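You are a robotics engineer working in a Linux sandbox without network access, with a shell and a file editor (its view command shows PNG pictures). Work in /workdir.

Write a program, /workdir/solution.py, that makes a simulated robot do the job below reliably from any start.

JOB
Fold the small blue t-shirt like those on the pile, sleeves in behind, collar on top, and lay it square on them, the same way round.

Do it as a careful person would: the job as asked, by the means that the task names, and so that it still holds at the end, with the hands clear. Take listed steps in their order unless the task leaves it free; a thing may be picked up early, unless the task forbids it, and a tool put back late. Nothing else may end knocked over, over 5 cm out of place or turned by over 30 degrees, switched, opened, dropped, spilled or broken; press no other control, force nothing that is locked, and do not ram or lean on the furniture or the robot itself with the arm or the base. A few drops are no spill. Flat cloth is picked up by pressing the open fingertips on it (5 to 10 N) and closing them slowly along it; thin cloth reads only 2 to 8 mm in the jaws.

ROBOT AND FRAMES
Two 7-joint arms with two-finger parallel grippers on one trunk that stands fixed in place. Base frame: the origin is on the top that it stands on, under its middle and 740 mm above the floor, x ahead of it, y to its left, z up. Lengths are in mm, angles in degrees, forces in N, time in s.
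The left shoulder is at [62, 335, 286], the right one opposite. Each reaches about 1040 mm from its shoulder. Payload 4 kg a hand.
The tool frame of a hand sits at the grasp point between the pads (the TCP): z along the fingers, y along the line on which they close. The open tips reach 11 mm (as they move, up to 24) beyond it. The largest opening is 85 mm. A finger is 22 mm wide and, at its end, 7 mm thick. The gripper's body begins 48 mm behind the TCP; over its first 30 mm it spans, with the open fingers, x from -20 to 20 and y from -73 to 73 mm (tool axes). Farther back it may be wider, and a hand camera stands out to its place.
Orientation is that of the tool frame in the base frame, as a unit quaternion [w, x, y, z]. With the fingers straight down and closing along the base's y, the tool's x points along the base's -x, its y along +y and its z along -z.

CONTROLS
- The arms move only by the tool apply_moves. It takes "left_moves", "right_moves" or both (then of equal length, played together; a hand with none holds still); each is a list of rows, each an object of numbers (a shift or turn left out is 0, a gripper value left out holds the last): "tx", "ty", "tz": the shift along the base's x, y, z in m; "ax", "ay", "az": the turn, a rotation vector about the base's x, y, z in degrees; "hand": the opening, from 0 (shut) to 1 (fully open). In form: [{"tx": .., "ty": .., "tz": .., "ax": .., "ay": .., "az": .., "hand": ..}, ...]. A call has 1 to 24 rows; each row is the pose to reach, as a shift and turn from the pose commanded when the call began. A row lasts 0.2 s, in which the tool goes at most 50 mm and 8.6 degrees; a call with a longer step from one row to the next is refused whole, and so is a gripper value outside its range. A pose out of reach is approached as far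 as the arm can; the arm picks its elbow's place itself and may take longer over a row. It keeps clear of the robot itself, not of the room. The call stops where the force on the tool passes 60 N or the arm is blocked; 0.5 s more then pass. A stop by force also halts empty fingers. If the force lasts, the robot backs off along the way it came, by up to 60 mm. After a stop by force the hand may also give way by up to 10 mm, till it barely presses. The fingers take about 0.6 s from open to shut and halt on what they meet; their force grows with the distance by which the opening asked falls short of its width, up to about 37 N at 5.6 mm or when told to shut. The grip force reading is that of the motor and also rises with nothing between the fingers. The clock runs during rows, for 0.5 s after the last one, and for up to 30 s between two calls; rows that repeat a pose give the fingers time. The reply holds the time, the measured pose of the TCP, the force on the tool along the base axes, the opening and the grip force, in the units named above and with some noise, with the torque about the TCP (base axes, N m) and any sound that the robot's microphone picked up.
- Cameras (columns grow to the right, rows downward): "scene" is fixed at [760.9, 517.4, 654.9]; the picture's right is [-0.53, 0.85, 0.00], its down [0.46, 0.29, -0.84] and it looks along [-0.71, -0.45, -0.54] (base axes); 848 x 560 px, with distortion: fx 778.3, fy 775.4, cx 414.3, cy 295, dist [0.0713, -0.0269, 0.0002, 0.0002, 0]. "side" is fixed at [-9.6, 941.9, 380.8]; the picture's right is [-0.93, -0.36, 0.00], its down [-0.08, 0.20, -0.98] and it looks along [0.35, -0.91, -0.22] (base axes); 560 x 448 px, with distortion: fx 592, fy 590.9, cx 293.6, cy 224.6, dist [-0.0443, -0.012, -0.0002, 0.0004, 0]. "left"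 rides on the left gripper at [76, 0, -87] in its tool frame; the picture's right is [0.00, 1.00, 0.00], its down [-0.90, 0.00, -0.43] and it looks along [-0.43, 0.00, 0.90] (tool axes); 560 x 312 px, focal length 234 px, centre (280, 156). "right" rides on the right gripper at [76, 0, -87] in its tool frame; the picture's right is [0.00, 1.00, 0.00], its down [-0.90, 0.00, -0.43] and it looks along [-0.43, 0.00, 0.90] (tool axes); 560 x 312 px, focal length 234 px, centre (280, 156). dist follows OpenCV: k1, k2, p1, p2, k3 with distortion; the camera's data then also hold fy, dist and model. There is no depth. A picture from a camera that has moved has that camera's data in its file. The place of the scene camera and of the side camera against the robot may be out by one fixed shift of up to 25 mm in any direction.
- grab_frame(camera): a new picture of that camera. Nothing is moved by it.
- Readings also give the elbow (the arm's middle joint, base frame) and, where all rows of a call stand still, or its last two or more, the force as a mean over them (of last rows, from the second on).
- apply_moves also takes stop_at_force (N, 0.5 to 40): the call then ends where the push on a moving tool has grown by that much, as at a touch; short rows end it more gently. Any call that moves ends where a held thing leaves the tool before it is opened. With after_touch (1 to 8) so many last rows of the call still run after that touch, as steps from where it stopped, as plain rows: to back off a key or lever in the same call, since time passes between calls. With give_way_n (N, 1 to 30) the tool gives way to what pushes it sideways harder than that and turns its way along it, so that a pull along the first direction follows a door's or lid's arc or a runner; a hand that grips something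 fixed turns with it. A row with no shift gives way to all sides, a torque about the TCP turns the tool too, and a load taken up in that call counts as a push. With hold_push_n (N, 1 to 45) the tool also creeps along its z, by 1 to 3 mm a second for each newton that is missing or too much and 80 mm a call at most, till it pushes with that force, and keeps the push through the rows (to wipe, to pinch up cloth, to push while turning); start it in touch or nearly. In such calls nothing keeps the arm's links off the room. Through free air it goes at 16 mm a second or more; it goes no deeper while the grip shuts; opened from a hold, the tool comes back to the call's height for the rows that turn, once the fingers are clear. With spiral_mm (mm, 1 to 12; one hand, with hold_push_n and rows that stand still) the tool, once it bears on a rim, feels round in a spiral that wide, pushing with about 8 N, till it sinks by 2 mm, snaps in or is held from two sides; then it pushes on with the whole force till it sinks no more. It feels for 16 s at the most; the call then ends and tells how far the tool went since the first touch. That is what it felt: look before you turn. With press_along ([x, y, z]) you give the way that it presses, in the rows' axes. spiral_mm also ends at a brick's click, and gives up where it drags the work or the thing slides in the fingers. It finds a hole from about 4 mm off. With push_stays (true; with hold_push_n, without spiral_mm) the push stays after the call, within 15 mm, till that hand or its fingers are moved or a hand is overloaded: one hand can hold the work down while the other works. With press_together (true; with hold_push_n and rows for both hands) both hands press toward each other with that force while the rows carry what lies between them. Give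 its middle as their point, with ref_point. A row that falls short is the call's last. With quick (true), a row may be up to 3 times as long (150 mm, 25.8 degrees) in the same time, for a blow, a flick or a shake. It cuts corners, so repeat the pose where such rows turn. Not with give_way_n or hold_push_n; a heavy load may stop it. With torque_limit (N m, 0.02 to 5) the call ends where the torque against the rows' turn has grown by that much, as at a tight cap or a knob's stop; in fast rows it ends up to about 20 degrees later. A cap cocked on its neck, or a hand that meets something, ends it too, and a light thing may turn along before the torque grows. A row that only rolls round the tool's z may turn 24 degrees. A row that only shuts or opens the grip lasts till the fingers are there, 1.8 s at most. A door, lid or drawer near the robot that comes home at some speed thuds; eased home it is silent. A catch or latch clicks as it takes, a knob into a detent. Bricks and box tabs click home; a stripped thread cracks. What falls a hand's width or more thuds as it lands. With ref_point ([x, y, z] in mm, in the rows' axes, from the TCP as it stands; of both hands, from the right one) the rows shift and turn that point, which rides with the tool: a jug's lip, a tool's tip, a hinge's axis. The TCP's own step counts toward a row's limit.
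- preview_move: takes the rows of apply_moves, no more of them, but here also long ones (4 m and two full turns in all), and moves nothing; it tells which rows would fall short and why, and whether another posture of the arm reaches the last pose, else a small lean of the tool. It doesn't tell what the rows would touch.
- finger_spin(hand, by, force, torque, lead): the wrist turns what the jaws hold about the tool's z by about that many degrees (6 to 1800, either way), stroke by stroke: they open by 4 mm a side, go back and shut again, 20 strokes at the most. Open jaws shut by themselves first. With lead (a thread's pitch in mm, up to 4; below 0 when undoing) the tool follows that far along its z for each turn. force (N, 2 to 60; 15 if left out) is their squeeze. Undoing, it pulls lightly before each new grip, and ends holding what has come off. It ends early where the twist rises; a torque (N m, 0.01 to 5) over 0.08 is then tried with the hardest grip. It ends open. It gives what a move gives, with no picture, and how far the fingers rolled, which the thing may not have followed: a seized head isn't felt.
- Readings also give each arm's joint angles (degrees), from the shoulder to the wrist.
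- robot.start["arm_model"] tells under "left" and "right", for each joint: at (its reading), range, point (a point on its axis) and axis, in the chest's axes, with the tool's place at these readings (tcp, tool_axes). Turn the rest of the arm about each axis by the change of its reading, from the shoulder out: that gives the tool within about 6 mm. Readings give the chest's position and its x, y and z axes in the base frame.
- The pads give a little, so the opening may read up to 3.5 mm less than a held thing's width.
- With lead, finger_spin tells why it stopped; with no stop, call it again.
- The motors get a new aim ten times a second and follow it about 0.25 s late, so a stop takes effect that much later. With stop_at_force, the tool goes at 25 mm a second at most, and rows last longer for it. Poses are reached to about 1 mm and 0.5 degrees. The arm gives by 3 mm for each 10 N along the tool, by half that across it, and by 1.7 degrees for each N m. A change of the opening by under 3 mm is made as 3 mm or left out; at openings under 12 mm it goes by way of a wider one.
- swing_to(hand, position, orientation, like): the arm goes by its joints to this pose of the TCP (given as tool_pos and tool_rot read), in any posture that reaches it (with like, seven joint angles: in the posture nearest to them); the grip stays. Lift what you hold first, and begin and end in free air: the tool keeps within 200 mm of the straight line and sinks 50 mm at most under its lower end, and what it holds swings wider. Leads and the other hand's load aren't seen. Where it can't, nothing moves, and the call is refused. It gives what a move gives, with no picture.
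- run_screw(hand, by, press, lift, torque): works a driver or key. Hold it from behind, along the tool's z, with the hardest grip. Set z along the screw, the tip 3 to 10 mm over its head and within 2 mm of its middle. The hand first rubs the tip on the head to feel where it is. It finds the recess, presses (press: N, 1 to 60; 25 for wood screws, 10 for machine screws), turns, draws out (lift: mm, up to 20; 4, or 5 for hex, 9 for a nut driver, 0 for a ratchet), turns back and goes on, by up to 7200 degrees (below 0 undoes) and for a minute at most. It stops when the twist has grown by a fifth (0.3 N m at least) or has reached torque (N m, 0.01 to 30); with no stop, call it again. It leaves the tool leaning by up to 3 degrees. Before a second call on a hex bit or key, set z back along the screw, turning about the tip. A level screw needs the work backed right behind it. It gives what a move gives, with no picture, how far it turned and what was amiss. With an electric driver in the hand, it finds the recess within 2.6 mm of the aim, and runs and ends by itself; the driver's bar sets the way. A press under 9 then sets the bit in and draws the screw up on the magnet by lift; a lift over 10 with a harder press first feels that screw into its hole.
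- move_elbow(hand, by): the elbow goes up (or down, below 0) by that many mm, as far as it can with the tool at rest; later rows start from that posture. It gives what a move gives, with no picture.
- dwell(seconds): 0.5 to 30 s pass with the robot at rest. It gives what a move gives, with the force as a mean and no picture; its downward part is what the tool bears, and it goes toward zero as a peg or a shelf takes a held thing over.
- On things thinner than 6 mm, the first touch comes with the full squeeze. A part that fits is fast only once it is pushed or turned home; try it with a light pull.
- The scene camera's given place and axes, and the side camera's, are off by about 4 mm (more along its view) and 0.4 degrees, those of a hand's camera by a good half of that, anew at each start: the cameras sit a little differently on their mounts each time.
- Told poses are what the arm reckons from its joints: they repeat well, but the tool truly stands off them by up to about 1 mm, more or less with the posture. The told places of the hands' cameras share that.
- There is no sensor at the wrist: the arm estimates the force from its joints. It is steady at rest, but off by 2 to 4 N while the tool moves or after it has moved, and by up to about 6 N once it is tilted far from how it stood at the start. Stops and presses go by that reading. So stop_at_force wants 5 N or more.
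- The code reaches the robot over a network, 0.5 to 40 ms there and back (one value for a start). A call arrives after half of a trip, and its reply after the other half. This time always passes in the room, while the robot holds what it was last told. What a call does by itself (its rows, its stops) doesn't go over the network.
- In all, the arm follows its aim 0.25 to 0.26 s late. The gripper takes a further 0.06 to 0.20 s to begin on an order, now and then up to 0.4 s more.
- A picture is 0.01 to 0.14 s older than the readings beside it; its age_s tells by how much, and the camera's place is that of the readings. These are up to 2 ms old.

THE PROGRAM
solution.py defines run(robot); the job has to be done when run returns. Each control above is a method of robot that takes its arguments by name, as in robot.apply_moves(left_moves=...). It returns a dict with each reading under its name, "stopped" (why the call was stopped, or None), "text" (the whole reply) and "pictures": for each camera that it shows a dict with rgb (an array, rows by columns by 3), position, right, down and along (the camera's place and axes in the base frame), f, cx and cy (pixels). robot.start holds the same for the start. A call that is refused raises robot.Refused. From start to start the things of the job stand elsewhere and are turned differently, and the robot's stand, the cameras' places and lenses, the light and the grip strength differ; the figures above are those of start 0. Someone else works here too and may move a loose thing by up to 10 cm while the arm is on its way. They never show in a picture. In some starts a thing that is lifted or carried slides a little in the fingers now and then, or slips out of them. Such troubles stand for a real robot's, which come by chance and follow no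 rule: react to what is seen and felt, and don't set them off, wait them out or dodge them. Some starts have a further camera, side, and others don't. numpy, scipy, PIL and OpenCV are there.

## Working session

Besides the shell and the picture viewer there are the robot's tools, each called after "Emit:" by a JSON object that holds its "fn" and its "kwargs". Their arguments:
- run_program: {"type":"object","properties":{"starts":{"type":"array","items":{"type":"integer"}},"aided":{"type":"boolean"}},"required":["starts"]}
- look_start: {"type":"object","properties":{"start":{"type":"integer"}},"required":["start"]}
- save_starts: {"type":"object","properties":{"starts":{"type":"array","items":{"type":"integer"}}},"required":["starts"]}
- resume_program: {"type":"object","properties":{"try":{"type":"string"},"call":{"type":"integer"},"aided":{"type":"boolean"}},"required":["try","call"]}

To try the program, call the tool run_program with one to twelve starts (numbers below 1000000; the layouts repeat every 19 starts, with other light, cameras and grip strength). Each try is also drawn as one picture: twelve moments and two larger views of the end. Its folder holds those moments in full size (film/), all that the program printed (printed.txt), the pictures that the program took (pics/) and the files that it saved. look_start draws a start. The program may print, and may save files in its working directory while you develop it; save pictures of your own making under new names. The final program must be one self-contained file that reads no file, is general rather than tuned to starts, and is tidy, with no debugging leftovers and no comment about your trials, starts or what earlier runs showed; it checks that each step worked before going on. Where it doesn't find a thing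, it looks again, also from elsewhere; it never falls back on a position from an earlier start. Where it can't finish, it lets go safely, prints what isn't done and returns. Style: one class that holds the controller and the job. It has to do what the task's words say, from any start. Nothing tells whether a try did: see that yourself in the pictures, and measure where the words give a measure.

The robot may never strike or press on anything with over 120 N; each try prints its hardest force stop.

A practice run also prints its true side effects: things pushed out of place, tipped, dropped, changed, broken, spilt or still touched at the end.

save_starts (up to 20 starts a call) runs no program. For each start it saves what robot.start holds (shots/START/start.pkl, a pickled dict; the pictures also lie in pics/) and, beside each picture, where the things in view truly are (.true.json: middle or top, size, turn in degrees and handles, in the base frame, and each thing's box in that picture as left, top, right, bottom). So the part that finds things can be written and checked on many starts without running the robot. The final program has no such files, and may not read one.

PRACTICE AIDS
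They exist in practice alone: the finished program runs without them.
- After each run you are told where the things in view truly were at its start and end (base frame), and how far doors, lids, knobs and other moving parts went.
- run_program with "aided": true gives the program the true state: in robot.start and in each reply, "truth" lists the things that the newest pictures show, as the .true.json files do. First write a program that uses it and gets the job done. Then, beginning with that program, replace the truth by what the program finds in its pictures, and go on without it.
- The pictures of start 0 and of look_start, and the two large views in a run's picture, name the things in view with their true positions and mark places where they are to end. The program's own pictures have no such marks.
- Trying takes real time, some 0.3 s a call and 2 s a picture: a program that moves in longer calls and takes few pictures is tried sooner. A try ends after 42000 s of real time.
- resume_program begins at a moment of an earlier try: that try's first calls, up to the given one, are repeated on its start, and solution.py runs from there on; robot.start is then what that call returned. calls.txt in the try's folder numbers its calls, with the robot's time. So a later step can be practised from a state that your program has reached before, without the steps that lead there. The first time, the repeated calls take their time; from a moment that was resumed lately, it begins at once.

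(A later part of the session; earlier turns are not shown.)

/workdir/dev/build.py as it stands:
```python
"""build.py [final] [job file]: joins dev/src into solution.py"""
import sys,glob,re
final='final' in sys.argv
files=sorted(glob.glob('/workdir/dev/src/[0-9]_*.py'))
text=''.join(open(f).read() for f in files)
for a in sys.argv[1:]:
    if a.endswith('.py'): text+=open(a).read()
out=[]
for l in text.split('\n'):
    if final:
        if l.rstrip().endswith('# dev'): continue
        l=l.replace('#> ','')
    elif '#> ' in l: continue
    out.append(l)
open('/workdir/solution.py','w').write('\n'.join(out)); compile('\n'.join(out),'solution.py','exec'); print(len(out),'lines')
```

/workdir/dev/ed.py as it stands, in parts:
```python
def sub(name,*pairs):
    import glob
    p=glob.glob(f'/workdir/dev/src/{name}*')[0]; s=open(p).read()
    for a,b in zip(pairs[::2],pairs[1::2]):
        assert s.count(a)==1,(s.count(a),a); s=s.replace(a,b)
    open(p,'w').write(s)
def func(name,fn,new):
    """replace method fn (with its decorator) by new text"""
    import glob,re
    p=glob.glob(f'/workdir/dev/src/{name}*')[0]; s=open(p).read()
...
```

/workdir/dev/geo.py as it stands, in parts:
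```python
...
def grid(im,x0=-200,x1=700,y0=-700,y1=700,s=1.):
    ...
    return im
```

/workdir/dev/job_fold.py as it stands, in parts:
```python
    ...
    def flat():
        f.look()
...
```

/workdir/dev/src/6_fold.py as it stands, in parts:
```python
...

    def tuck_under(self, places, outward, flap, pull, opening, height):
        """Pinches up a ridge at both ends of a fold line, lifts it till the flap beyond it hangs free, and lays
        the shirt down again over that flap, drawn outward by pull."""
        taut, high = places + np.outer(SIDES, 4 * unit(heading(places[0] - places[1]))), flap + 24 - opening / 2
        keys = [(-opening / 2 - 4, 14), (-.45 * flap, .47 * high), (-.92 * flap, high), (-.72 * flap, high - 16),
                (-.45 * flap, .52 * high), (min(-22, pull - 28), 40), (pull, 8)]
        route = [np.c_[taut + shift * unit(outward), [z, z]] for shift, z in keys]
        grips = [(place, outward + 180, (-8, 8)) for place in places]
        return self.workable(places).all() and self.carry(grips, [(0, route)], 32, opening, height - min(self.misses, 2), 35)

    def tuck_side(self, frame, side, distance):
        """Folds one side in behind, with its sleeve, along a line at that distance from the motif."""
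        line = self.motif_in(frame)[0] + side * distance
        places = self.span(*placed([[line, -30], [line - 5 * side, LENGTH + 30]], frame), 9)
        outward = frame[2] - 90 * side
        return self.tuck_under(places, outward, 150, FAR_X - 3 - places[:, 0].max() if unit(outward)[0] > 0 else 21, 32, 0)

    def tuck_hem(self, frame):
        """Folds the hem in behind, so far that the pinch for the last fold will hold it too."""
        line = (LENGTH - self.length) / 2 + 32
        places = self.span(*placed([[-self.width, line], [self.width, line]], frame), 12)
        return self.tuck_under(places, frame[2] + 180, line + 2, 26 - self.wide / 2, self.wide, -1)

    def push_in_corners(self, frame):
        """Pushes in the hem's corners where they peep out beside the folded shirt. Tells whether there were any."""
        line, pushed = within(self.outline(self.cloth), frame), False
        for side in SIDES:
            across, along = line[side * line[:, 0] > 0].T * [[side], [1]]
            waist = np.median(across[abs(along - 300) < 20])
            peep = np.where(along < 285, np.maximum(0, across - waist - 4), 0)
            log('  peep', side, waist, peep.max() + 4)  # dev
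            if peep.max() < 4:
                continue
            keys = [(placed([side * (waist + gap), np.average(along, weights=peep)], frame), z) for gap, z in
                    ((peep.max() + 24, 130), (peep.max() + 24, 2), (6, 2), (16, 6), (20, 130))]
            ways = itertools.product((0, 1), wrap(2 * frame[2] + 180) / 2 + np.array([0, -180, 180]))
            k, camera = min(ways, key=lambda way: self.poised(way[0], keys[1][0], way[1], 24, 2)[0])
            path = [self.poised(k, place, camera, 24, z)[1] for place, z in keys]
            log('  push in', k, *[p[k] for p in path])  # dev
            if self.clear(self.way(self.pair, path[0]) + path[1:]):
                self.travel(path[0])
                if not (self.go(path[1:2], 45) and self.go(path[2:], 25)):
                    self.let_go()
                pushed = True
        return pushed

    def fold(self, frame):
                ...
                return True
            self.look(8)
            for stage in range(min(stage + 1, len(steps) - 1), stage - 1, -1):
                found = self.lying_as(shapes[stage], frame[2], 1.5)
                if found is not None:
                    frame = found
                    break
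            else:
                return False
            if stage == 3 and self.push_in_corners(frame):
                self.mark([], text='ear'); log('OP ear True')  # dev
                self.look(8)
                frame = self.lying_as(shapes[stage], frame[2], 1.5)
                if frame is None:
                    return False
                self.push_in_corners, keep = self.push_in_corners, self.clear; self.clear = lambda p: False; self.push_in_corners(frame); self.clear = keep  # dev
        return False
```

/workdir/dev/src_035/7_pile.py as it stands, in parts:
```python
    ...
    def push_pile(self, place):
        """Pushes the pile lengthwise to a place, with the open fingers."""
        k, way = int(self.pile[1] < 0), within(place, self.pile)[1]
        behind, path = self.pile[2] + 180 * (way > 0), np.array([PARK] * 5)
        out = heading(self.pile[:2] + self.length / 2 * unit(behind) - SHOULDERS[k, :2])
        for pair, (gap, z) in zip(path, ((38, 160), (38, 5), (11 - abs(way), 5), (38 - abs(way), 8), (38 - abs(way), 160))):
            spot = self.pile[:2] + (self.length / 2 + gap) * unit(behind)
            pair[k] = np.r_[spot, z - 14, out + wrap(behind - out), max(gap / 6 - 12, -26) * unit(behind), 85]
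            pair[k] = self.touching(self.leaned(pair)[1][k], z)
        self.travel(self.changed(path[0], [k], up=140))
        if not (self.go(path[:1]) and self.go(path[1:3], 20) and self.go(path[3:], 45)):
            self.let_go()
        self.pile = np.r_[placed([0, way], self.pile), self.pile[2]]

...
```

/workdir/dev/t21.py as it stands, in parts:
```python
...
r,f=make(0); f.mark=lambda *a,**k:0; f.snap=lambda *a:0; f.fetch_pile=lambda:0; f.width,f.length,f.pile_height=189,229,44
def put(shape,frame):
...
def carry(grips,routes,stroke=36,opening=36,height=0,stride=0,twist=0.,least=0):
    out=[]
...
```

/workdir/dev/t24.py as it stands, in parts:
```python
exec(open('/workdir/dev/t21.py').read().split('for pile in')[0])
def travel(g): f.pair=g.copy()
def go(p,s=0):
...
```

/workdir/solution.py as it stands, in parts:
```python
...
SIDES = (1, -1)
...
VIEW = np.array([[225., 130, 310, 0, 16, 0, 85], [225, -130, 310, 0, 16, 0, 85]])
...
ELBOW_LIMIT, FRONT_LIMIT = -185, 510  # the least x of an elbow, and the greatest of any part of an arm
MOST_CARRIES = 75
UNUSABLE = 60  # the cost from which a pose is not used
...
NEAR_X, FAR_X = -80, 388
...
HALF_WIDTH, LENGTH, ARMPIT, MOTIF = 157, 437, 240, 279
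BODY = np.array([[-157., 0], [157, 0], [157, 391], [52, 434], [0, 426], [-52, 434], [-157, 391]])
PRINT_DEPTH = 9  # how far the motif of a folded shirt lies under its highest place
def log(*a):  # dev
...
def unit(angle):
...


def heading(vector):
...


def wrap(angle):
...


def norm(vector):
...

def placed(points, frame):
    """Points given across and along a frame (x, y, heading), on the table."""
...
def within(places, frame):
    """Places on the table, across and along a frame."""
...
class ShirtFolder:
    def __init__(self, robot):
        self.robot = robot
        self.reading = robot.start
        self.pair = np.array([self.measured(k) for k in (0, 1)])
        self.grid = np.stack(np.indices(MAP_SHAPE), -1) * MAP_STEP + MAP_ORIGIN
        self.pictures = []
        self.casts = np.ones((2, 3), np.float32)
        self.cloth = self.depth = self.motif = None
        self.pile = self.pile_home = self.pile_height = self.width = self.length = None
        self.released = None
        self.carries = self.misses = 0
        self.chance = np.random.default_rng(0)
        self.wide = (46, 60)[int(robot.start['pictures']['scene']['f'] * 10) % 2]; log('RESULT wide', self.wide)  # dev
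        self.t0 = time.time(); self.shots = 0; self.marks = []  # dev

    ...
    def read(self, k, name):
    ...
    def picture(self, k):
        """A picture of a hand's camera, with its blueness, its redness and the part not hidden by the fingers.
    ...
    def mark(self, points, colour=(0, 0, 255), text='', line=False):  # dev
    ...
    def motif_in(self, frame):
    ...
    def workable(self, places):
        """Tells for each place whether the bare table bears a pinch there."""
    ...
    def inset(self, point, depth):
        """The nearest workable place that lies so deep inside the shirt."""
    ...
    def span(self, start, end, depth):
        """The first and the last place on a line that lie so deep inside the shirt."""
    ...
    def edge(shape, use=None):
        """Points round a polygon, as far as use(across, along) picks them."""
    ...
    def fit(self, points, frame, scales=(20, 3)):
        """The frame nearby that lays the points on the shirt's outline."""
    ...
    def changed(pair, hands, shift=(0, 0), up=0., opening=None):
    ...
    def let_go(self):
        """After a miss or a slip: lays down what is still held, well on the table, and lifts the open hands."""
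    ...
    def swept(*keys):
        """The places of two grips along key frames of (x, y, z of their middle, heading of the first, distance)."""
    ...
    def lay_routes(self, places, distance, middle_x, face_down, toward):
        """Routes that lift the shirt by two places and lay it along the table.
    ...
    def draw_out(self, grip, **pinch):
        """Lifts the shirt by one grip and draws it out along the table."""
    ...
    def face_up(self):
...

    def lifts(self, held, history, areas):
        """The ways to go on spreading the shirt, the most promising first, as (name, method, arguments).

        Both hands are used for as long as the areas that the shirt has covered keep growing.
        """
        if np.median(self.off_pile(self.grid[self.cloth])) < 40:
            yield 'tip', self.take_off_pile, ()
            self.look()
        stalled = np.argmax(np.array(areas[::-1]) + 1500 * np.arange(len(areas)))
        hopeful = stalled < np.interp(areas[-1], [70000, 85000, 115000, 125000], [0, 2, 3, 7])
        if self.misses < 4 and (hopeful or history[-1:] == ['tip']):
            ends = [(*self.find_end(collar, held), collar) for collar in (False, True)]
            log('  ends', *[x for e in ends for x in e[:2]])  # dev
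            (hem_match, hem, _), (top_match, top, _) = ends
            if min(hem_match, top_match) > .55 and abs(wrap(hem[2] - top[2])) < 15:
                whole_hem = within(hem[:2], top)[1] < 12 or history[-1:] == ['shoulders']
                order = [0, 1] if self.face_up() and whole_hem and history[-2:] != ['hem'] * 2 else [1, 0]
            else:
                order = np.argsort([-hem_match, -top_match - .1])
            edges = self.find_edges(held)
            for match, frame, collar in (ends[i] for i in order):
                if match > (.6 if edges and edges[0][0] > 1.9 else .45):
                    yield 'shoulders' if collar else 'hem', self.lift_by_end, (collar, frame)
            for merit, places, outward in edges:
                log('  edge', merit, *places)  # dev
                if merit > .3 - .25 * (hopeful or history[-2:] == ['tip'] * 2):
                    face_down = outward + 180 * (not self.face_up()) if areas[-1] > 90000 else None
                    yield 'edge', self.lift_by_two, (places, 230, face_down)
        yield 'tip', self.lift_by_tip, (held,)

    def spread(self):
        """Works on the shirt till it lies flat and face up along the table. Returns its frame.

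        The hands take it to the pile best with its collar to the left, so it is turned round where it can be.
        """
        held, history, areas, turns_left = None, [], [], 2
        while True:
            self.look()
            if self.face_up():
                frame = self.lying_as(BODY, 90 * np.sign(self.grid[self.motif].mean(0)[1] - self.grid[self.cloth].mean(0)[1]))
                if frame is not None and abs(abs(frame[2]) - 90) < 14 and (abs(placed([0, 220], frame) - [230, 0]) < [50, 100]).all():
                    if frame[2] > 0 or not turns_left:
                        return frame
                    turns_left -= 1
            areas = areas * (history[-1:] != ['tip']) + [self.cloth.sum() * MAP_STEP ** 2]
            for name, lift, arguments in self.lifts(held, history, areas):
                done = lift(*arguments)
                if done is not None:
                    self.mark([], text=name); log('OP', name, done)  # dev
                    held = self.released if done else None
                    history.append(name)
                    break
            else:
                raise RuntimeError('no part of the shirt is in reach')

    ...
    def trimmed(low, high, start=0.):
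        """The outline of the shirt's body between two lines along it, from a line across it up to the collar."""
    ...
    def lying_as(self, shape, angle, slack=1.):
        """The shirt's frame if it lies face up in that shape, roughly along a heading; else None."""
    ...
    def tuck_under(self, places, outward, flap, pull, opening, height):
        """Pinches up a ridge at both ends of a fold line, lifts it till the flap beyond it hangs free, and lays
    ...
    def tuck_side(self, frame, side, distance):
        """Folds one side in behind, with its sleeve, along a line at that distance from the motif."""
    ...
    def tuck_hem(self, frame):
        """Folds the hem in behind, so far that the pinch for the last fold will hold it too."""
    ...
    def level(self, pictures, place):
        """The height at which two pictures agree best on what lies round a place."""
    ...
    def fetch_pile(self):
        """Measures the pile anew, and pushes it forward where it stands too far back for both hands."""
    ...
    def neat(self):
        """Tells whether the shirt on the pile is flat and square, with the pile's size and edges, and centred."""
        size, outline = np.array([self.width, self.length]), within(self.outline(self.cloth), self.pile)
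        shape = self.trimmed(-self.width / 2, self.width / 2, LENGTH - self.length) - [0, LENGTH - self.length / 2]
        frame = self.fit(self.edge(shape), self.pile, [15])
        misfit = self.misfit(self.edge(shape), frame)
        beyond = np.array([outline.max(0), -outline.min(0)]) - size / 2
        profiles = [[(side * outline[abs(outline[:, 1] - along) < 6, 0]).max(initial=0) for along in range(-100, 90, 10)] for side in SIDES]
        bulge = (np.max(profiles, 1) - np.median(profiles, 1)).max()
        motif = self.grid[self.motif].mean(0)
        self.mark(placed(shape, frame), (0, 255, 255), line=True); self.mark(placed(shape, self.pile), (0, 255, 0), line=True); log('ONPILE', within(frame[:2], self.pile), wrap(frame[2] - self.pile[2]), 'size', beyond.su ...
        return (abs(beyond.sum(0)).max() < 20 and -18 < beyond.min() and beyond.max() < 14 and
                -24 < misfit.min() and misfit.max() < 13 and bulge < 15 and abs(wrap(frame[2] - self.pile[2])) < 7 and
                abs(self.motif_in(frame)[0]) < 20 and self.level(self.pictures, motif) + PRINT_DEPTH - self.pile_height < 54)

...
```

View /workdir/pics/m.png

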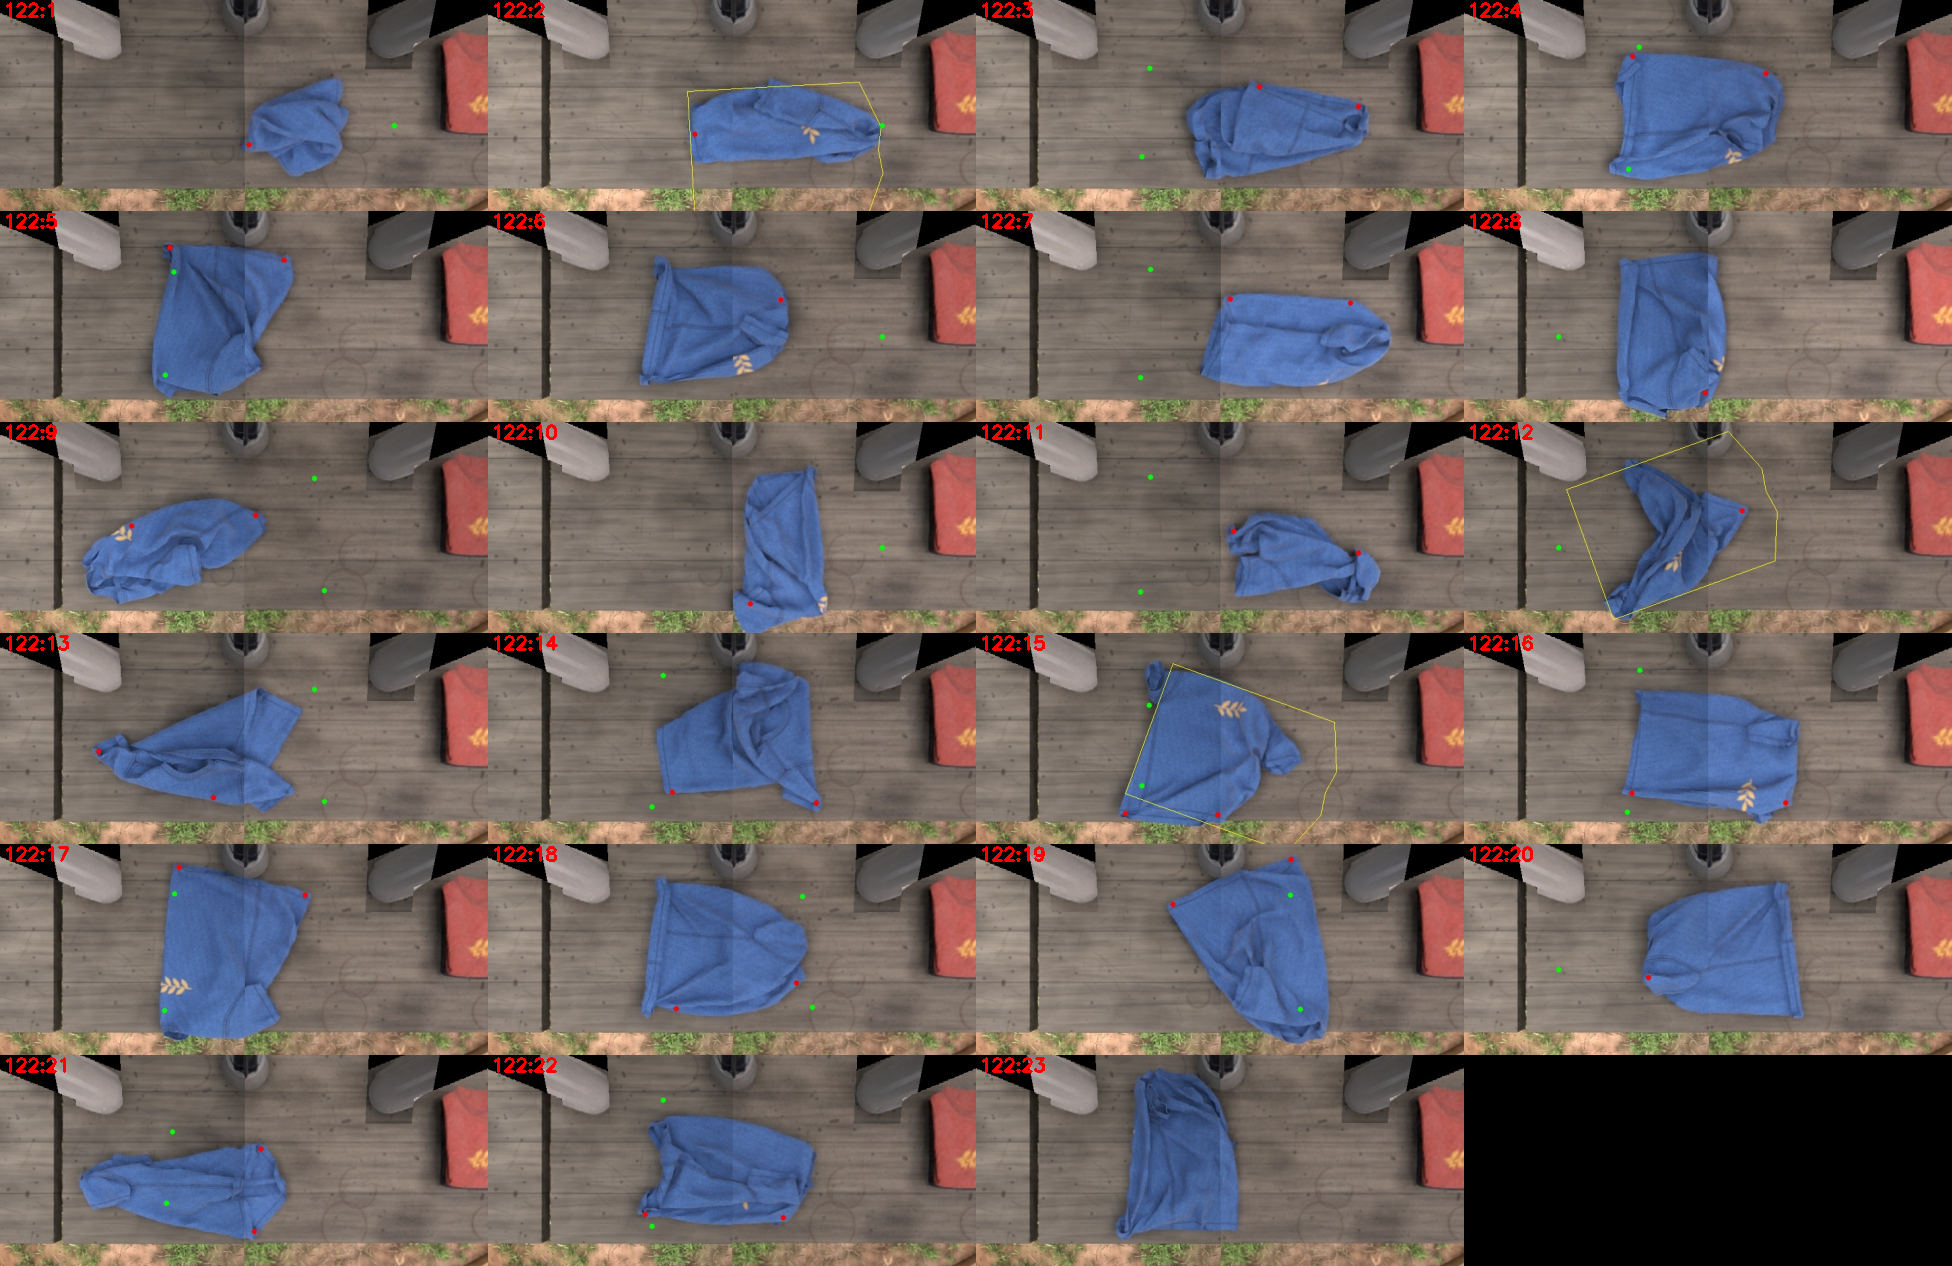

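```bash
cd /workdir/dev; cp -r src src_036; cat > /tmp/e.py <<'E'
import sys; sys.path.insert(0,'/workdir/dev')
from ed import *
func('6','push_in_corners','')
s=open('/workdir/dev/src/6_fold.py').read()
a=s.index("            if stage == 3 and self.push_in_corners"); b=s.index("        return False\n",s.index("self.clear = keep"))
open('/workdir/dev/src/6_fold.py','w').write(s[:a]+s[b:])
sub('6',"flap, pull, opening, height):","flap, pull, opening):","32, opening, height - min(self.misses, 2), 35)","32, opening, -1 - min(self.misses, 2), 35)",
"else 21, 32, 0)","else 21, 32)","26 - self.wide / 2, self.wide, -1)","-4, 60)",
'''"""Folds the hem in behind, so far that the pinch for the last fold will hold it too."""''',
'''"""Folds the hem in behind, so far that the last fold's pinch will hold it too. The wide pinch takes the sides along."""''')
sub('1',"        self.wide = (46, 60)[int(robot.start['pictures']['scene']['f'] * 10) % 2]; log('RESULT wide', self.wide)  # dev\n","","MOST_CARRIES = 75","MOST_CARRIES = 80")
sub('7',"abs(self.motif_in(frame)[0]) < 20","abs(self.motif_in(frame)[0]) < 16")
E
python3 /tmp/e.py && python3 build.py final; cd ..; python3 -m pyflakes solution.py 2>&1 | head; awk 'length>130' solution.py | wc -l; awk '{ if (length>m) m=length } END {print m}' solution.py; grep -n -E "dev|log\(|mark\(|snap|truth" solution.py; sed -n '/-- folding/,$p' solution.py
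```

```text
1091 lines
python3.13: No module named pyflakes
7
140
341:                       shade=np.log(picture['rgb'].astype(np.float32).sum(2) + 10))
    # ------------------------------------------------------------------ folding

    @staticmethod
    def trimmed(low, high, start=0.):
        """The outline of the shirt's body between two lines along it, from a line across it up to the collar."""
        shape = np.clip(BODY, [low, start], [high, LENGTH])
        shape[2:, 1] = np.interp(shape[2:, 0], *BODY[:1:-1].T)
        return shape

    def lying_as(self, shape, angle, slack=1.):
        """The shirt's frame if it lies face up in that shape, roughly along a heading; else None."""
        def sleeveless(across, along):
            return (abs(across) < 130) | (along < ARMPIT - 30)

        frame, edge = self.locate(shape, angle, sleeveless), self.edge(shape, sleeveless)
        folded = np.isin(edge[:, 0], shape[:2, 0]) & (abs(edge[:, 0]) < HALF_WIDTH) | (edge[:, 1] == shape[0, 1]) & (shape[0, 1] > 0)
        wrong = abs(self.misfit(edge, frame)) / np.where(folded, 16, 11) / slack
        motif = self.motif_in(frame) - [0, MOTIF] if self.face_up() else np.full(2, np.inf)
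        return frame if np.percentile(wrong, 90) < 1 and wrong.max() < 1.8 and norm(motif) < 18 * slack else None

    def tuck_under(self, places, outward, flap, pull, opening):
        """Pinches up a ridge at both ends of a fold line, lifts it till the flap beyond it hangs free, and lays
        the shirt down again over that flap, drawn outward by pull."""
        taut, high = places + np.outer(SIDES, 4 * unit(heading(places[0] - places[1]))), flap + 24 - opening / 2
        keys = [(-opening / 2 - 4, 14), (-.45 * flap, .47 * high), (-.92 * flap, high), (-.72 * flap, high - 16),
                (-.45 * flap, .52 * high), (min(-22, pull - 28), 40), (pull, 8)]
        route = [np.c_[taut + shift * unit(outward), [z, z]] for shift, z in keys]
        grips = [(place, outward + 180, (-8, 8)) for place in places]
        return self.workable(places).all() and self.carry(grips, [(0, route)], 32, opening, -1 - min(self.misses, 2), 35)

    def tuck_side(self, frame, side, distance):
        """Folds one side in behind, with its sleeve, along a line at that distance from the motif."""
        line = self.motif_in(frame)[0] + side * distance
        places = self.span(*placed([[line, -30], [line - 5 * side, LENGTH + 30]], frame), 9)
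        outward = frame[2] - 90 * side
        return self.tuck_under(places, outward, 150, FAR_X - 3 - places[:, 0].max() if unit(outward)[0] > 0 else 21, 32)

    def tuck_hem(self, frame):
        """Folds the hem in behind, so far that the last fold's pinch will hold it too. The wide pinch takes the sides along."""
        line = (LENGTH - self.length) / 2 + 32
        places = self.span(*placed([[-self.width, line], [self.width, line]], frame), 12)
        return self.tuck_under(places, frame[2] + 180, line + 2, -4, 60)

    def fold(self, frame):
        """Folds the flat shirt and lays it on the pile. Tells whether all steps worked."""
        half, outer = self.width / 2 - 14, 1 if unit(frame[2])[1] > 0 else -1
        shapes = [BODY, self.trimmed(*sorted((self.motif_in(frame)[0] + outer * (half - 10), -outer * HALF_WIDTH))),
                  self.trimmed(-half, half), self.trimmed(-half, half, (LENGTH - self.length) / 2 + 30)]
        steps = [lambda: self.tuck_side(frame, outer, half - 15), lambda: self.tuck_side(frame, -outer, half),
                 lambda: self.tuck_hem(frame), lambda: self.lay_on_pile(frame)]
        stage = 0
        for _ in range(len(steps) + 3):
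            done = steps[stage]()
            if done and stage == len(steps) - 1:
                return True
            self.look(8)
            for stage in range(min(stage + 1, len(steps) - 1), stage - 1, -1):
                found = self.lying_as(shapes[stage], frame[2], 1.5)
                if found is not None:
                    frame = found
                    break
            else:
                return False
        return False

    # ------------------------------------------------------------------ the pile

    def view_pile(self, middle):
        """Two pictures from above the pile, taken by the nearer hand."""
        k, pictures = int(middle[1] < 0), []
        for aside in (-60, 60):
            goal = PARK.copy()
            goal[k] = np.r_[middle + [5, SIDES[k] * aside], 330, VIEW[k, 3:]]
            self.travel(goal)
            pictures.append(self.picture(k))
        return pictures

    def map_pile(self, pictures, height):
        """Maps the pile's top shirt and the motif on it."""
        red = self.mosaic(pictures, 'red', self.grid, height)
        top = ndimage.binary_fill_holes(self.patch(red, .18, .12))
        return top, ndimage.binary_erosion(top, iterations=5) & (red < .15)

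    def level(self, pictures, place):
        """The height at which two pictures agree best on what lies round a place."""
        def agreement(height):
            shades = [self.sample(picture, 'shade', places, height) for picture in pictures]
            first, second = ((shade - ndimage.gaussian_filter(shade, 5)).ravel() for shade in shades)
            return first @ second / (norm(first) * norm(second) + 1e-9)

        places = place + np.stack(np.indices((80, 70)), -1) * 2. - [80, 70]
        return max(range(150), key=agreement)

    def pile_sightings(self):
        """Rough places of the pile: where it last was, then where views of both ends of the table show it."""
        if self.pile is not None:
            yield self.pile[:2]
        for x, y, z in ((220, 500, 360), (120, 600, 420), (330, 400, 460)):
            self.travel(np.array([[x, side * y, z, 0, 0, 0, 85.] for side in SIDES]))
            top = self.map_pile([self.picture(k) for k in (0, 1)], 40)[0]
            if top.any():
                yield self.grid[top].mean(0)

    def find_pile(self):
        """Measures the pile: the frame of its middle, which points to its collar, its size and its height."""
        for place in self.pile_sightings():
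            pictures = self.view_pile(place)
            height = self.level(pictures, place)
            top, motif = self.map_pile(pictures, height - 4)
            if motif.sum() < 40:
                continue
            edge = self.outline(top)
            middle, _, angle = cv2.minAreaRect(edge.astype(np.float32))
            angle += 90 * np.round(wrap(heading(middle - self.grid[motif].mean(0)) - angle) / 90)
            width, length = np.ptp(within(edge, np.r_[middle, angle]), axis=0) + [7, 10]
            if 150 < width < 240 and 190 < length < 280 and 5 < height < 145:
                self.pile, self.pile_height, self.width, self.length = np.r_[middle, angle], height + PRINT_DEPTH, width, length
                return
        raise RuntimeError('the pile is not to be seen')

    def push_pile(self, place):
        """Pushes the pile lengthwise to a place, with the open fingers."""
        k, way = int(self.pile[1] < 0), within(place, self.pile)[1]
        behind, path = self.pile[2] + 180 * (way > 0), []
        out = heading(self.pile[:2] + self.length / 2 * unit(behind) - SHOULDERS[k, :2])
        for gap, z in ((42, 160), (42, 5), (16 - abs(way), 5), (42 - abs(way), 8), (42 - abs(way), 160)):
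            spot = self.pile[:2] + (self.length / 2 + gap) * unit(behind)
            path.append(self.poised(k, spot, out + wrap(behind - out), 85, z, max(gap / 6 - 13, -26))[1])
        self.travel(self.changed(path[0], [k], up=140))
        if not (self.go(path[:1]) and self.go(path[1:3], 20) and self.go(path[3:], 45)):
            self.let_go()
        self.pile = np.r_[placed([0, way], self.pile), self.pile[2]]

    def fetch_pile(self):
        """Measures the pile anew, and pushes it forward where it stands too far back for both hands."""
        for _ in range(3):
            self.find_pile()
            lack = max([COLLAR_X, FOLD_X] - placed(np.outer(SIDES, [0, self.length / 2]), self.pile)[:, 0])
            if lack < 0:
                return
            if self.pile_home is None:
                self.pile_home = self.pile[:2]
            self.push_pile(self.pile[:2] + [lack + 25, 0])
        raise RuntimeError('the pile is out of reach')

    def put_pile_back(self):
        """Returns a pile that was pushed forward to its own place."""
        if self.pile_home is None:
            return
        self.push_pile(self.pile_home)
        pictures = self.view_pile(self.pile_home)
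        self.map_cloth(pictures, self.pile_height)
        top = (self.cloth | self.map_pile(pictures, self.pile_height)[0]) & (self.off_pile(self.grid) < 100)
        if not top.any() or norm(self.grid[top].mean(0) - self.pile_home) > 40:
            raise RuntimeError('the pile is not back in its place')

    def lay_on_pile(self, frame):
        """Lifts the shirt at its last fold, so that the hem's part falls in behind, and lays it on the pile, collar first."""
        self.fetch_pile()
        self.travel(VIEW)
        line, hang, top = LENGTH - self.length + 8, self.length - 45, self.pile_height
        places = self.span(*placed([[side * (23 - self.width / 2), line] for side in SIDES], frame), 13)
        middle, angle, distance = places.mean(0), heading(places[0] - places[1]), norm(places[0] - places[1]) + 6
        end, high = angle + wrap(self.pile[2] - frame[2]), top + hang + 40
        routes = []
        for short in (0, 5, 10, 16, 24, 40, 120, 140):
            def over(along):
                return placed([0, self.length / 2 - 13 - along], self.pile) + short * np.sign(unit(self.pile[2])[0]) * unit(self.pile[2])

            keys = [[*middle + along * unit(frame[2]), z, angle] for along, z in ((0, 0), (20, 14), (60, 110), (100, 200), (100, high))]
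            keys += [[290, np.clip(self.pile[1], -120, 120), high, angle], [290, np.clip(self.pile[1], -250, 250), high, end],
                     [max(over(0)[0], 270), over(0)[1], high, end], [*over(2), high, end], [*over(2), high - 5, end]]
            keys += [[*over(along), top + z, end] for along, z in
                     ((2, hang + 15), (15, hang - 22), (hang / 2 - 14, hang / 2 - 8), (hang - 68, 38), (hang - 10, 26))]
            routes.append((short, self.swept(*[key + [distance] for key in keys])))
        grips = [(place, frame[2], (-8, 8)) for place in places]
        return self.carry(grips, routes, 22, 56, -min(self.misses, 2), 45)

    def look_on_pile(self):
        """Maps the shirt from above the pile. Tells whether it lies there face up and covers the pile."""
        self.map_cloth(self.view_pile(self.pile[:2]), self.pile_height + 12)
        uncovered = self.map_pile(self.pictures, self.pile_height)[0].any()
        return self.face_up() and not uncovered and self.off_pile(self.grid[self.cloth]).max() < 40

    def neat(self):
        """Tells whether the shirt on the pile is flat and square, with the pile's size and edges, and centred."""
        size, outline = np.array([self.width, self.length]), within(self.outline(self.cloth), self.pile)
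        shape = self.trimmed(-self.width / 2, self.width / 2, LENGTH - self.length) - [0, LENGTH - self.length / 2]
        frame = self.fit(self.edge(shape), self.pile, [15])
        misfit = self.misfit(self.edge(shape), frame)
        beyond = np.array([outline.max(0), -outline.min(0)]) - size / 2
        profiles = [[(side * outline[abs(outline[:, 1] - along) < 6, 0]).max(initial=0) for along in range(-100, 90, 10)] for side in SIDES]
        bulge = (np.max(profiles, 1) - np.median(profiles, 1)).max()
        motif = self.grid[self.motif].mean(0)
        return (abs(beyond.sum(0)).max() < 20 and -18 < beyond.min() and beyond.max() < 14 and
                -24 < misfit.min() and misfit.max() < 13 and bulge < 15 and abs(wrap(frame[2] - self.pile[2])) < 7 and
                abs(self.motif_in(frame)[0]) < 16 and self.level(self.pictures, motif) + PRINT_DEPTH - self.pile_height < 54)

    def pat(self):
        """Presses the shirt gently down on the pile, place by place."""
        k, path = int(self.pile[1] < 0), []
        for spot in itertools.product((35, -25, -85), (-35, 35)):
            cost, pair = self.poised(k, placed(spot[::-1], self.pile), 0, 45, self.pile_height + 13)
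            if cost < UNUSABLE:
                path += [self.changed(pair, [k], up=up) for up in (55, 0, 0, 55)]
        if path:
            self.travel(self.changed(path[0], [k], up=80))
            if not self.go(path + [self.changed(path[-1], [k], up=80)], 40):
                self.let_go()

    def square_up(self):
        """Pats the shirt flat on the pile. Tells whether it lies neat then."""
        if not self.look_on_pile():
            return False
        self.pat()
        return self.look_on_pile() and self.neat()

    def take_off_pile(self):
        """Pinches the shirt where it lies on the pile, and draws it out along the table."""
        self.look_on_pile()
        depth = np.where(self.off_pile(self.grid) < -30, self.depth, 0) * self.chance.uniform(.5, 1, MAP_SHAPE)
        if depth.max() < 12:
            return None
        grip = self.grid.reshape(-1, 2)[np.argmax(depth)], self.pile[2], (-45, 45)
        return self.draw_out(grip, height=self.pile_height + 7 - 4 * min(self.misses, 3), opening=60)

    # ------------------------------------------------------------------ the job

    def fold_onto_pile(self):
        if self.pile is None:
            for k in (0, 1):
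                if abs(self.read(k, 'joint angles')[2]) > 60:
                    self.swing(k, self.pair[k] + [0, 0, 30, 0, 0, 0, 0])
            self.find_pile()
        while True:
            laid = self.fold(self.spread())
            if laid and self.square_up():
                return
            if laid and self.carries > MOST_CARRIES - 18:
                print('Not done: the shirt lies on the pile, but not neatly.')
                return
            print('The fold did not come out neatly: beginning again.')

    def empty_hands(self):
        if self.holding() or self.pair[:, 2].min() < 100:
            self.let_go()

    def attempt(self, step):
        """Runs a step. Tells whether it got to its end, and prints why if it did not."""
        try:
            step()
        except (RuntimeError, self.robot.Refused) as trouble:
            print(f'Not done: {trouble}.')
            return False
        return True

    def work(self):
        for _ in range(4):
            ended = self.attempt(self.fold_onto_pile)
            self.attempt(self.empty_hands)
            if ended or self.carries >= MOST_CARRIES:
                break
        self.attempt(self.put_pile_back)
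        self.attempt(lambda: self.travel(VIEW))


def run(robot):
    ShirtFolder(robot).work()
```

```bash
cd /workdir/dev; awk 'length>125 {print FNR": "$0}' ../solution.py
```

```text
344:             picture['free'] = np.float32((rows < 190) | (aside < 77) & (rows < 298) | (rows < 165 + .4 * aside) & (aside > 130))
458:         points = np.concatenate([np.linspace(a, b, int(norm(b - a) / 8) + 2)[1:-1] for a, b in zip(shape, np.roll(shape, -1, 0))])
608:         if not (self.go(leave, 50) or self.go([self.changed(self.pair, hands, up=up, opening=30) for up in (11, 50)] + leave[-1:], 50)):
686:             done = self.draw_out((self.inset(line[i] + 14 * unit(inward), 9), inward, (-30, 30)), height=2 - min(self.misses, 3))
698:         return self.carry(grips, self.lay_routes(places, distance, middle_x, face_down, toward), 28, opening, -min(self.misses, 2))
808:                 frame = self.lying_as(BODY, 90 * np.sign(self.grid[self.motif].mean(0)[1] - self.grid[self.cloth].mean(0)[1]))
809:                 if frame is not None and abs(abs(frame[2]) - 90) < 14 and (abs(placed([0, 220], frame) - [230, 0]) < [50, 100]).all():
838:         folded = np.isin(edge[:, 0], shape[:2, 0]) & (abs(edge[:, 0]) < HALF_WIDTH) | (edge[:, 1] == shape[0, 1]) & (shape[0, 1] > 0)
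861:         """Folds the hem in behind, so far that the last fold's pinch will hold it too. The wide pinch takes the sides along."""
939:                 self.pile, self.pile_height, self.width, self.length = np.r_[middle, angle], height + PRINT_DEPTH, width, length
980:         """Lifts the shirt at its last fold, so that the hem's part falls in behind, and lays it on the pile, collar first."""
990:                 return placed([0, self.length / 2 - 13 - along], self.pile) + short * np.sign(unit(self.pile[2])[0]) * unit(self.pile[2])
992:             keys = [[*middle + along * unit(frame[2]), z, angle] for along, z in ((0, 0), (20, 14), (60, 110), (100, 200), (100, high))]
993:             keys += [[290, np.clip(self.pile[1], -120, 120), high, angle], [290, np.clip(self.pile[1], -250, 250), high, end],
1014:         profiles = [[(side * outline[abs(outline[:, 1] - along) < 6, 0]).max(initial=0) for along in range(-100, 90, 10)] for side in SIDES]
```

```bash
cd /workdir/dev; cat > /tmp/e.py <<'E'
import sys; sys.path.insert(0,'/workdir/dev')
from ed import *
sub('3',"""            picture['free'] = np.float32((rows < 190) | (aside < 77) & (rows < 298) | (rows < 165 + .4 * aside) & (aside > 130))
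""","""            between, beside = (aside < 77) & (rows < 298), (aside > 130) & (rows < 165 + .4 * aside)
            picture['free'] = np.float32((rows < 190) | between | beside)
""","""        points = np.concatenate([np.linspace(a, b, int(norm(b - a) / 8) + 2)[1:-1] for a, b in zip(shape, np.roll(shape, -1, 0))])
""","""        sides = zip(shape, np.roll(shape, -1, 0))
        points = np.concatenate([np.linspace(a, b, int(norm(b - a) / 8) + 2)[1:-1] for a, b in sides])
""")
sub('4',"""        if not (self.go(leave, 50) or self.go([self.changed(self.pair, hands, up=up, opening=30) for up in (11, 50)] + leave[-1:], 50)):
            self.let_go()
""","""        if not self.go(leave, 50):
            rise = [self.changed(self.pair, hands, up=up, opening=30) for up in (11, 50)]
            if not self.go(rise + leave[-1:], 50):
                self.let_go()
""")
sub('5',"""            done = self.draw_out((self.inset(line[i] + 14 * unit(inward), 9), inward, (-30, 30)), height=2 - min(self.misses, 3))
""","""            grip = self.inset(line[i] + 14 * unit(inward), 9), inward, (-30, 30)
            done = self.draw_out(grip, height=2 - min(self.misses, 3))
""","""        return self.carry(grips, self.lay_routes(places, distance, middle_x, face_down, toward), 28, opening, -min(self.misses, 2))
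""","""        routes = self.lay_routes(places, distance, middle_x, face_down, toward)
        return self.carry(grips, routes, stroke=28, opening=opening, height=-min(self.misses, 2))
""","""            if self.face_up():
                frame = self.lying_as(BODY, 90 * np.sign(self.grid[self.motif].mean(0)[1] - self.grid[self.cloth].mean(0)[1]))
                if frame is not None and abs(abs(frame[2]) - 90) < 14 and (abs(placed([0, 220], frame) - [230, 0]) < [50, 100]).all():
                    if frame[2] > 0 or not turns_left:
                        return frame
                    turns_left -= 1
""","""            frame = self.lying_flat()
            if frame is not None:
                if frame[2] > 0 or not turns_left:
                    return frame
                turns_left -= 1
""","""    def lifts(self, held""",'''    def lying_flat(self):
        """The shirt's frame if it lies flat and face up, along the table and in its middle; else None."""
        if not self.face_up():
            return None
        frame = self.lying_as(BODY, 90 * np.sign(self.grid[self.motif].mean(0)[1] - self.grid[self.cloth].mean(0)[1]))
        if frame is None or abs(abs(frame[2]) - 90) >= 14:
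            return None
        return frame if (abs(placed([0, 220], frame) - [230, 0]) < [50, 100]).all() else None

    def lifts(self, held''')
sub('6',"""        folded = np.isin(edge[:, 0], shape[:2, 0]) & (abs(edge[:, 0]) < HALF_WIDTH) | (edge[:, 1] == shape[0, 1]) & (shape[0, 1] > 0)
        wrong = abs(self.misfit(edge, frame)) / np.where(folded, 16, 11) / slack
""","""        side_fold = np.isin(edge[:, 0], shape[:2, 0]) & (abs(edge[:, 0]) < HALF_WIDTH)
        hem_fold = (edge[:, 1] == shape[0, 1]) & (shape[0, 1] > 0)
        wrong = abs(self.misfit(edge, frame)) / np.where(side_fold | hem_fold, 16, 11) / slack
""",'''"""Folds the hem in behind, so far that the last fold's pinch will hold it too. The wide pinch takes the sides along."""''',
'''"""Folds the hem in behind, so far that the pinch for the last fold will hold it too."""''',
"""        return self.workable(places).all() and self.carry(grips, [(0, route)], 32, opening, -1 - min(self.misses, 2), 35)
""","""        if not self.workable(places).all():
            return None
        return self.carry(grips, [(0, route)], stroke=32, opening=opening, height=-1 - min(self.misses, 2), stride=35)
""","""        return self.tuck_under(places, outward, 150, FAR_X - 3 - places[:, 0].max() if unit(outward)[0] > 0 else 21, 32)
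""","""        pull = FAR_X - 3 - places[:, 0].max() if unit(outward)[0] > 0 else 21
        return self.tuck_under(places, outward, flap=150, pull=pull, opening=32)
""","frame[2] + 180, line + 2, -4, 60)","frame[2] + 180, flap=line + 2, pull=-4, opening=60)")
sub('7',"""                self.pile, self.pile_height, self.width, self.length = np.r_[middle, angle], height + PRINT_DEPTH, width, length
""","""                self.pile, self.pile_height = np.r_[middle, angle], height + PRINT_DEPTH
                self.width, self.length = width, length
""","((42, 160), (42, 5), (16 - abs(way), 5), (42 - abs(way), 8), (42 - abs(way), 160))","((38, 160), (38, 5), (10 - abs(way), 5), (38 - abs(way), 8), (38 - abs(way), 160))",
"max(gap / 6 - 13, -26)","max(gap / 6 - 12, -26)","lack + 25","lack + 20")
func('7','lay_on_pile','''
    def pile_route(self, places, frame, short):
        """The route that lifts the shirt by two places and lays it on the pile, collar first, short mm toward the front."""
        def over(along):
            return placed([0, self.length / 2 - 13 - along + short * np.sign(unit(self.pile[2])[0])], self.pile)

        middle, angle, distance = places.mean(0), heading(places[0] - places[1]), norm(places[0] - places[1]) + 6
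        end, hang, top = angle + wrap(self.pile[2] - frame[2]), self.length - 45, self.pile_height
        high = top + hang + 40
        lift = ((0, 0), (20, 14), (60, 110), (100, 200), (100, high))
        descent = ((2, hang + 40), (2, hang + 35), (2, hang + 15), (15, hang - 22),
                   (hang / 2 - 14, hang / 2 - 8), (hang - 68, 38), (hang - 10, 26))
        keys = [[*middle + along * unit(frame[2]), z, angle] for along, z in lift]
        keys += [[290, np.clip(self.pile[1], -120, 120), high, angle], [290, np.clip(self.pile[1], -250, 250), high, end],
                 [max(over(0)[0], 270), over(0)[1], high, end]]
        keys += [[*over(along), top + z, end] for along, z in descent]
        return self.swept(*[key + [distance] for key in keys])

    def lay_on_pile(self, frame):
        """Lifts the shirt at its last fold, so that the hem's part falls in behind, and lays it on the pile."""
        self.fetch_pile()
        self.travel(VIEW)
        line = LENGTH - self.length + 8
        places = self.span(*placed([[side * (23 - self.width / 2), line] for side in SIDES], frame), 13)
        routes = [(short, self.pile_route(places, frame, short)) for short in (0, 5, 10, 16, 24, 40, 120, 140)]
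        grips = [(place, frame[2], (-8, 8)) for place in places]
        return self.carry(grips, routes, stroke=22, opening=56, height=-min(self.misses, 2), stride=45)
''')
func('7','neat','''
    def neat(self):
        """Tells whether the shirt on the pile has the pile's size and edges, and is square, centred and flat."""
        outline = within(self.outline(self.cloth), self.pile)
        beyond = np.array([outline.max(0), -outline.min(0)]) - [self.width / 2, self.length / 2]
        shape = self.trimmed(-self.width / 2, self.width / 2, LENGTH - self.length) - [0, LENGTH - self.length / 2]
        frame = self.fit(self.edge(shape), self.pile, [15])
        misfit = self.misfit(self.edge(shape), frame)
        slices = [outline[abs(outline[:, 1] - along) < 6, 0] for along in range(-100, 90, 10)]
        sides = np.array([[across.max(initial=0), -across.min(initial=0)] for across in slices])
        bulge = (sides.max(0) - np.median(sides, 0)).max()
        thickness = self.level(self.pictures, self.grid[self.motif].mean(0)) + PRINT_DEPTH - self.pile_height
        self.mark(placed(shape, frame), (0, 255, 255), line=True); self.mark(placed(shape, self.pile), (0, 255, 0), line=True); log('ONPILE', within(frame[:2], self.pile), wrap(frame[2] - self.pile[2]), 'size', beyond.sum(0), 'beyond', beyond.ravel(), 'misfit', np.r_[misfit.min(), misfit.max()], 'bulge', bulge, 'motif', self.motif_in(frame), 'thick', thickness)  # dev
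        fitting = abs(beyond.sum(0)).max() < 20 and -18 < beyond.min() and beyond.max() < 14
        square = -24 < misfit.min() and misfit.max() < 13 and bulge < 15 and abs(wrap(frame[2] - self.pile[2])) < 7
        return fitting and square and abs(self.motif_in(frame)[0]) < 16 and thickness < 54
''')
E
python3 /tmp/e.py && python3 build.py; python3 t24.py 2>&1 | head -16| cut -c1-200; cat > t26.py <<'E'
exec(open('/workdir/dev/t21.py').read().split('for pile in')[0])
f.travel=lambda g:0
for pile in ([164,520,181],[214,520,180],[195,-520,3],[206,-520,1]):
    f.pile=np.array(pile,float); fr=np.array([285.,-220,90]); put(f.trimmed(-78,78,138),fr); print(pile,f.lay_on_pile(fr))
fr=np.array([240.,-220,86]); put(S.BODY,fr); f.motif=S.norm(f.grid-S.placed([3,279],fr))<22; print(f.lying_flat(),f.tuck_side(fr,1,65.5),f.tuck_side(fr,-1,80.5))
put(f.trimmed(-80,80),fr); print(f.tuck_hem(fr))
f.pile=np.array([164,520,181.]); put(f.trimmed(-90,92,208)-[0,322],f.pile); f.motif=S.norm(f.grid-S.placed([3,-40],f.pile))<22; f.level=lambda *a:75; print(f.neat())
E
python3 t26.py; python3 build.py final; awk 'length>125 {print FNR": "$0}' ../solution.py
```

```text
1164 lines
36 211
    1 [[-116, -523, 148, -179, 6, 0, 85]] True 0.0
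    1 [[-116, -523, -7, -179, 6, 0, 85], [86, -519, -2, -179, 36, 1, 85]] True 0.0
    1 [[58, -520, 0, -179, 30, 1, 85], [58, -520, 152, -179, 27, 0, 85]] True 0.0
211 36
    1 [[363, -517, 148, 1, -6, 0, 85]] True 0.0
    1 [[363, -517, -7, 1, -6, 0, 85], [161, -521, -3, 1, -27, 0, 85]] True 0.0
    1 [[189, -520, 0, 1, -27, 0, 85], [189, -520, 152, 1, -27, 0, 85]] True 0.0
136 211
    1 [[-16, -523, 148, -179, 6, 0, 85]] True 0.0
    1 [[-16, -523, -5, -179, 15, 0, 85], [86, -521, -2, -179, 36, 1, 85]] True 0.0
    1 [[59, -521, 0, -179, 30, 1, 85], [59, -521, 150, -179, 18, 0, 85]] True 2.0
211 136
    1 [[363, -517, 148, 1, -6, 0, 85]] True 0.0
    1 [[363, -517, -7, 1, -6, 0, 85], [261, -519, -4, 1, -24, 0, 85]] True 0.0
    1 [[288, -519, -2, 1, -18, 0, 85], [288, -519, 150, 1, -18, 0, 85]] True 0.0
[164, 520, 181] [(18, [1, 0], True), (22, [1, 0], True), (23, [1, 0], True)]
[214, 520, 180] [(6, [1, 0], True), (11, [1, 0], True), (15, [1, 0], True)]
[195, -520, 3] [(5, [0, 1], True), (10, [0, 1], True), (15, [0, 1], True)]
[206, -520, 1] [(6, [0, 1], True), (11, [0, 1], True), (14, [0, 1], True)]
[ 240.19 -220.32   86.16] [(0, [1, 0], True), (0, [1, 0], True), (0, [1, 0], True)] [(6, [1, 0], True)]
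[(0, [0, 1], True), (1, [1, 0], True), (4, [0, 1], True)]
True
1116 lines
```

```bash
cd /workdir; cp -r dev/src dev/src_037; grep -c "# dev" solution.py
```

```text
0
```

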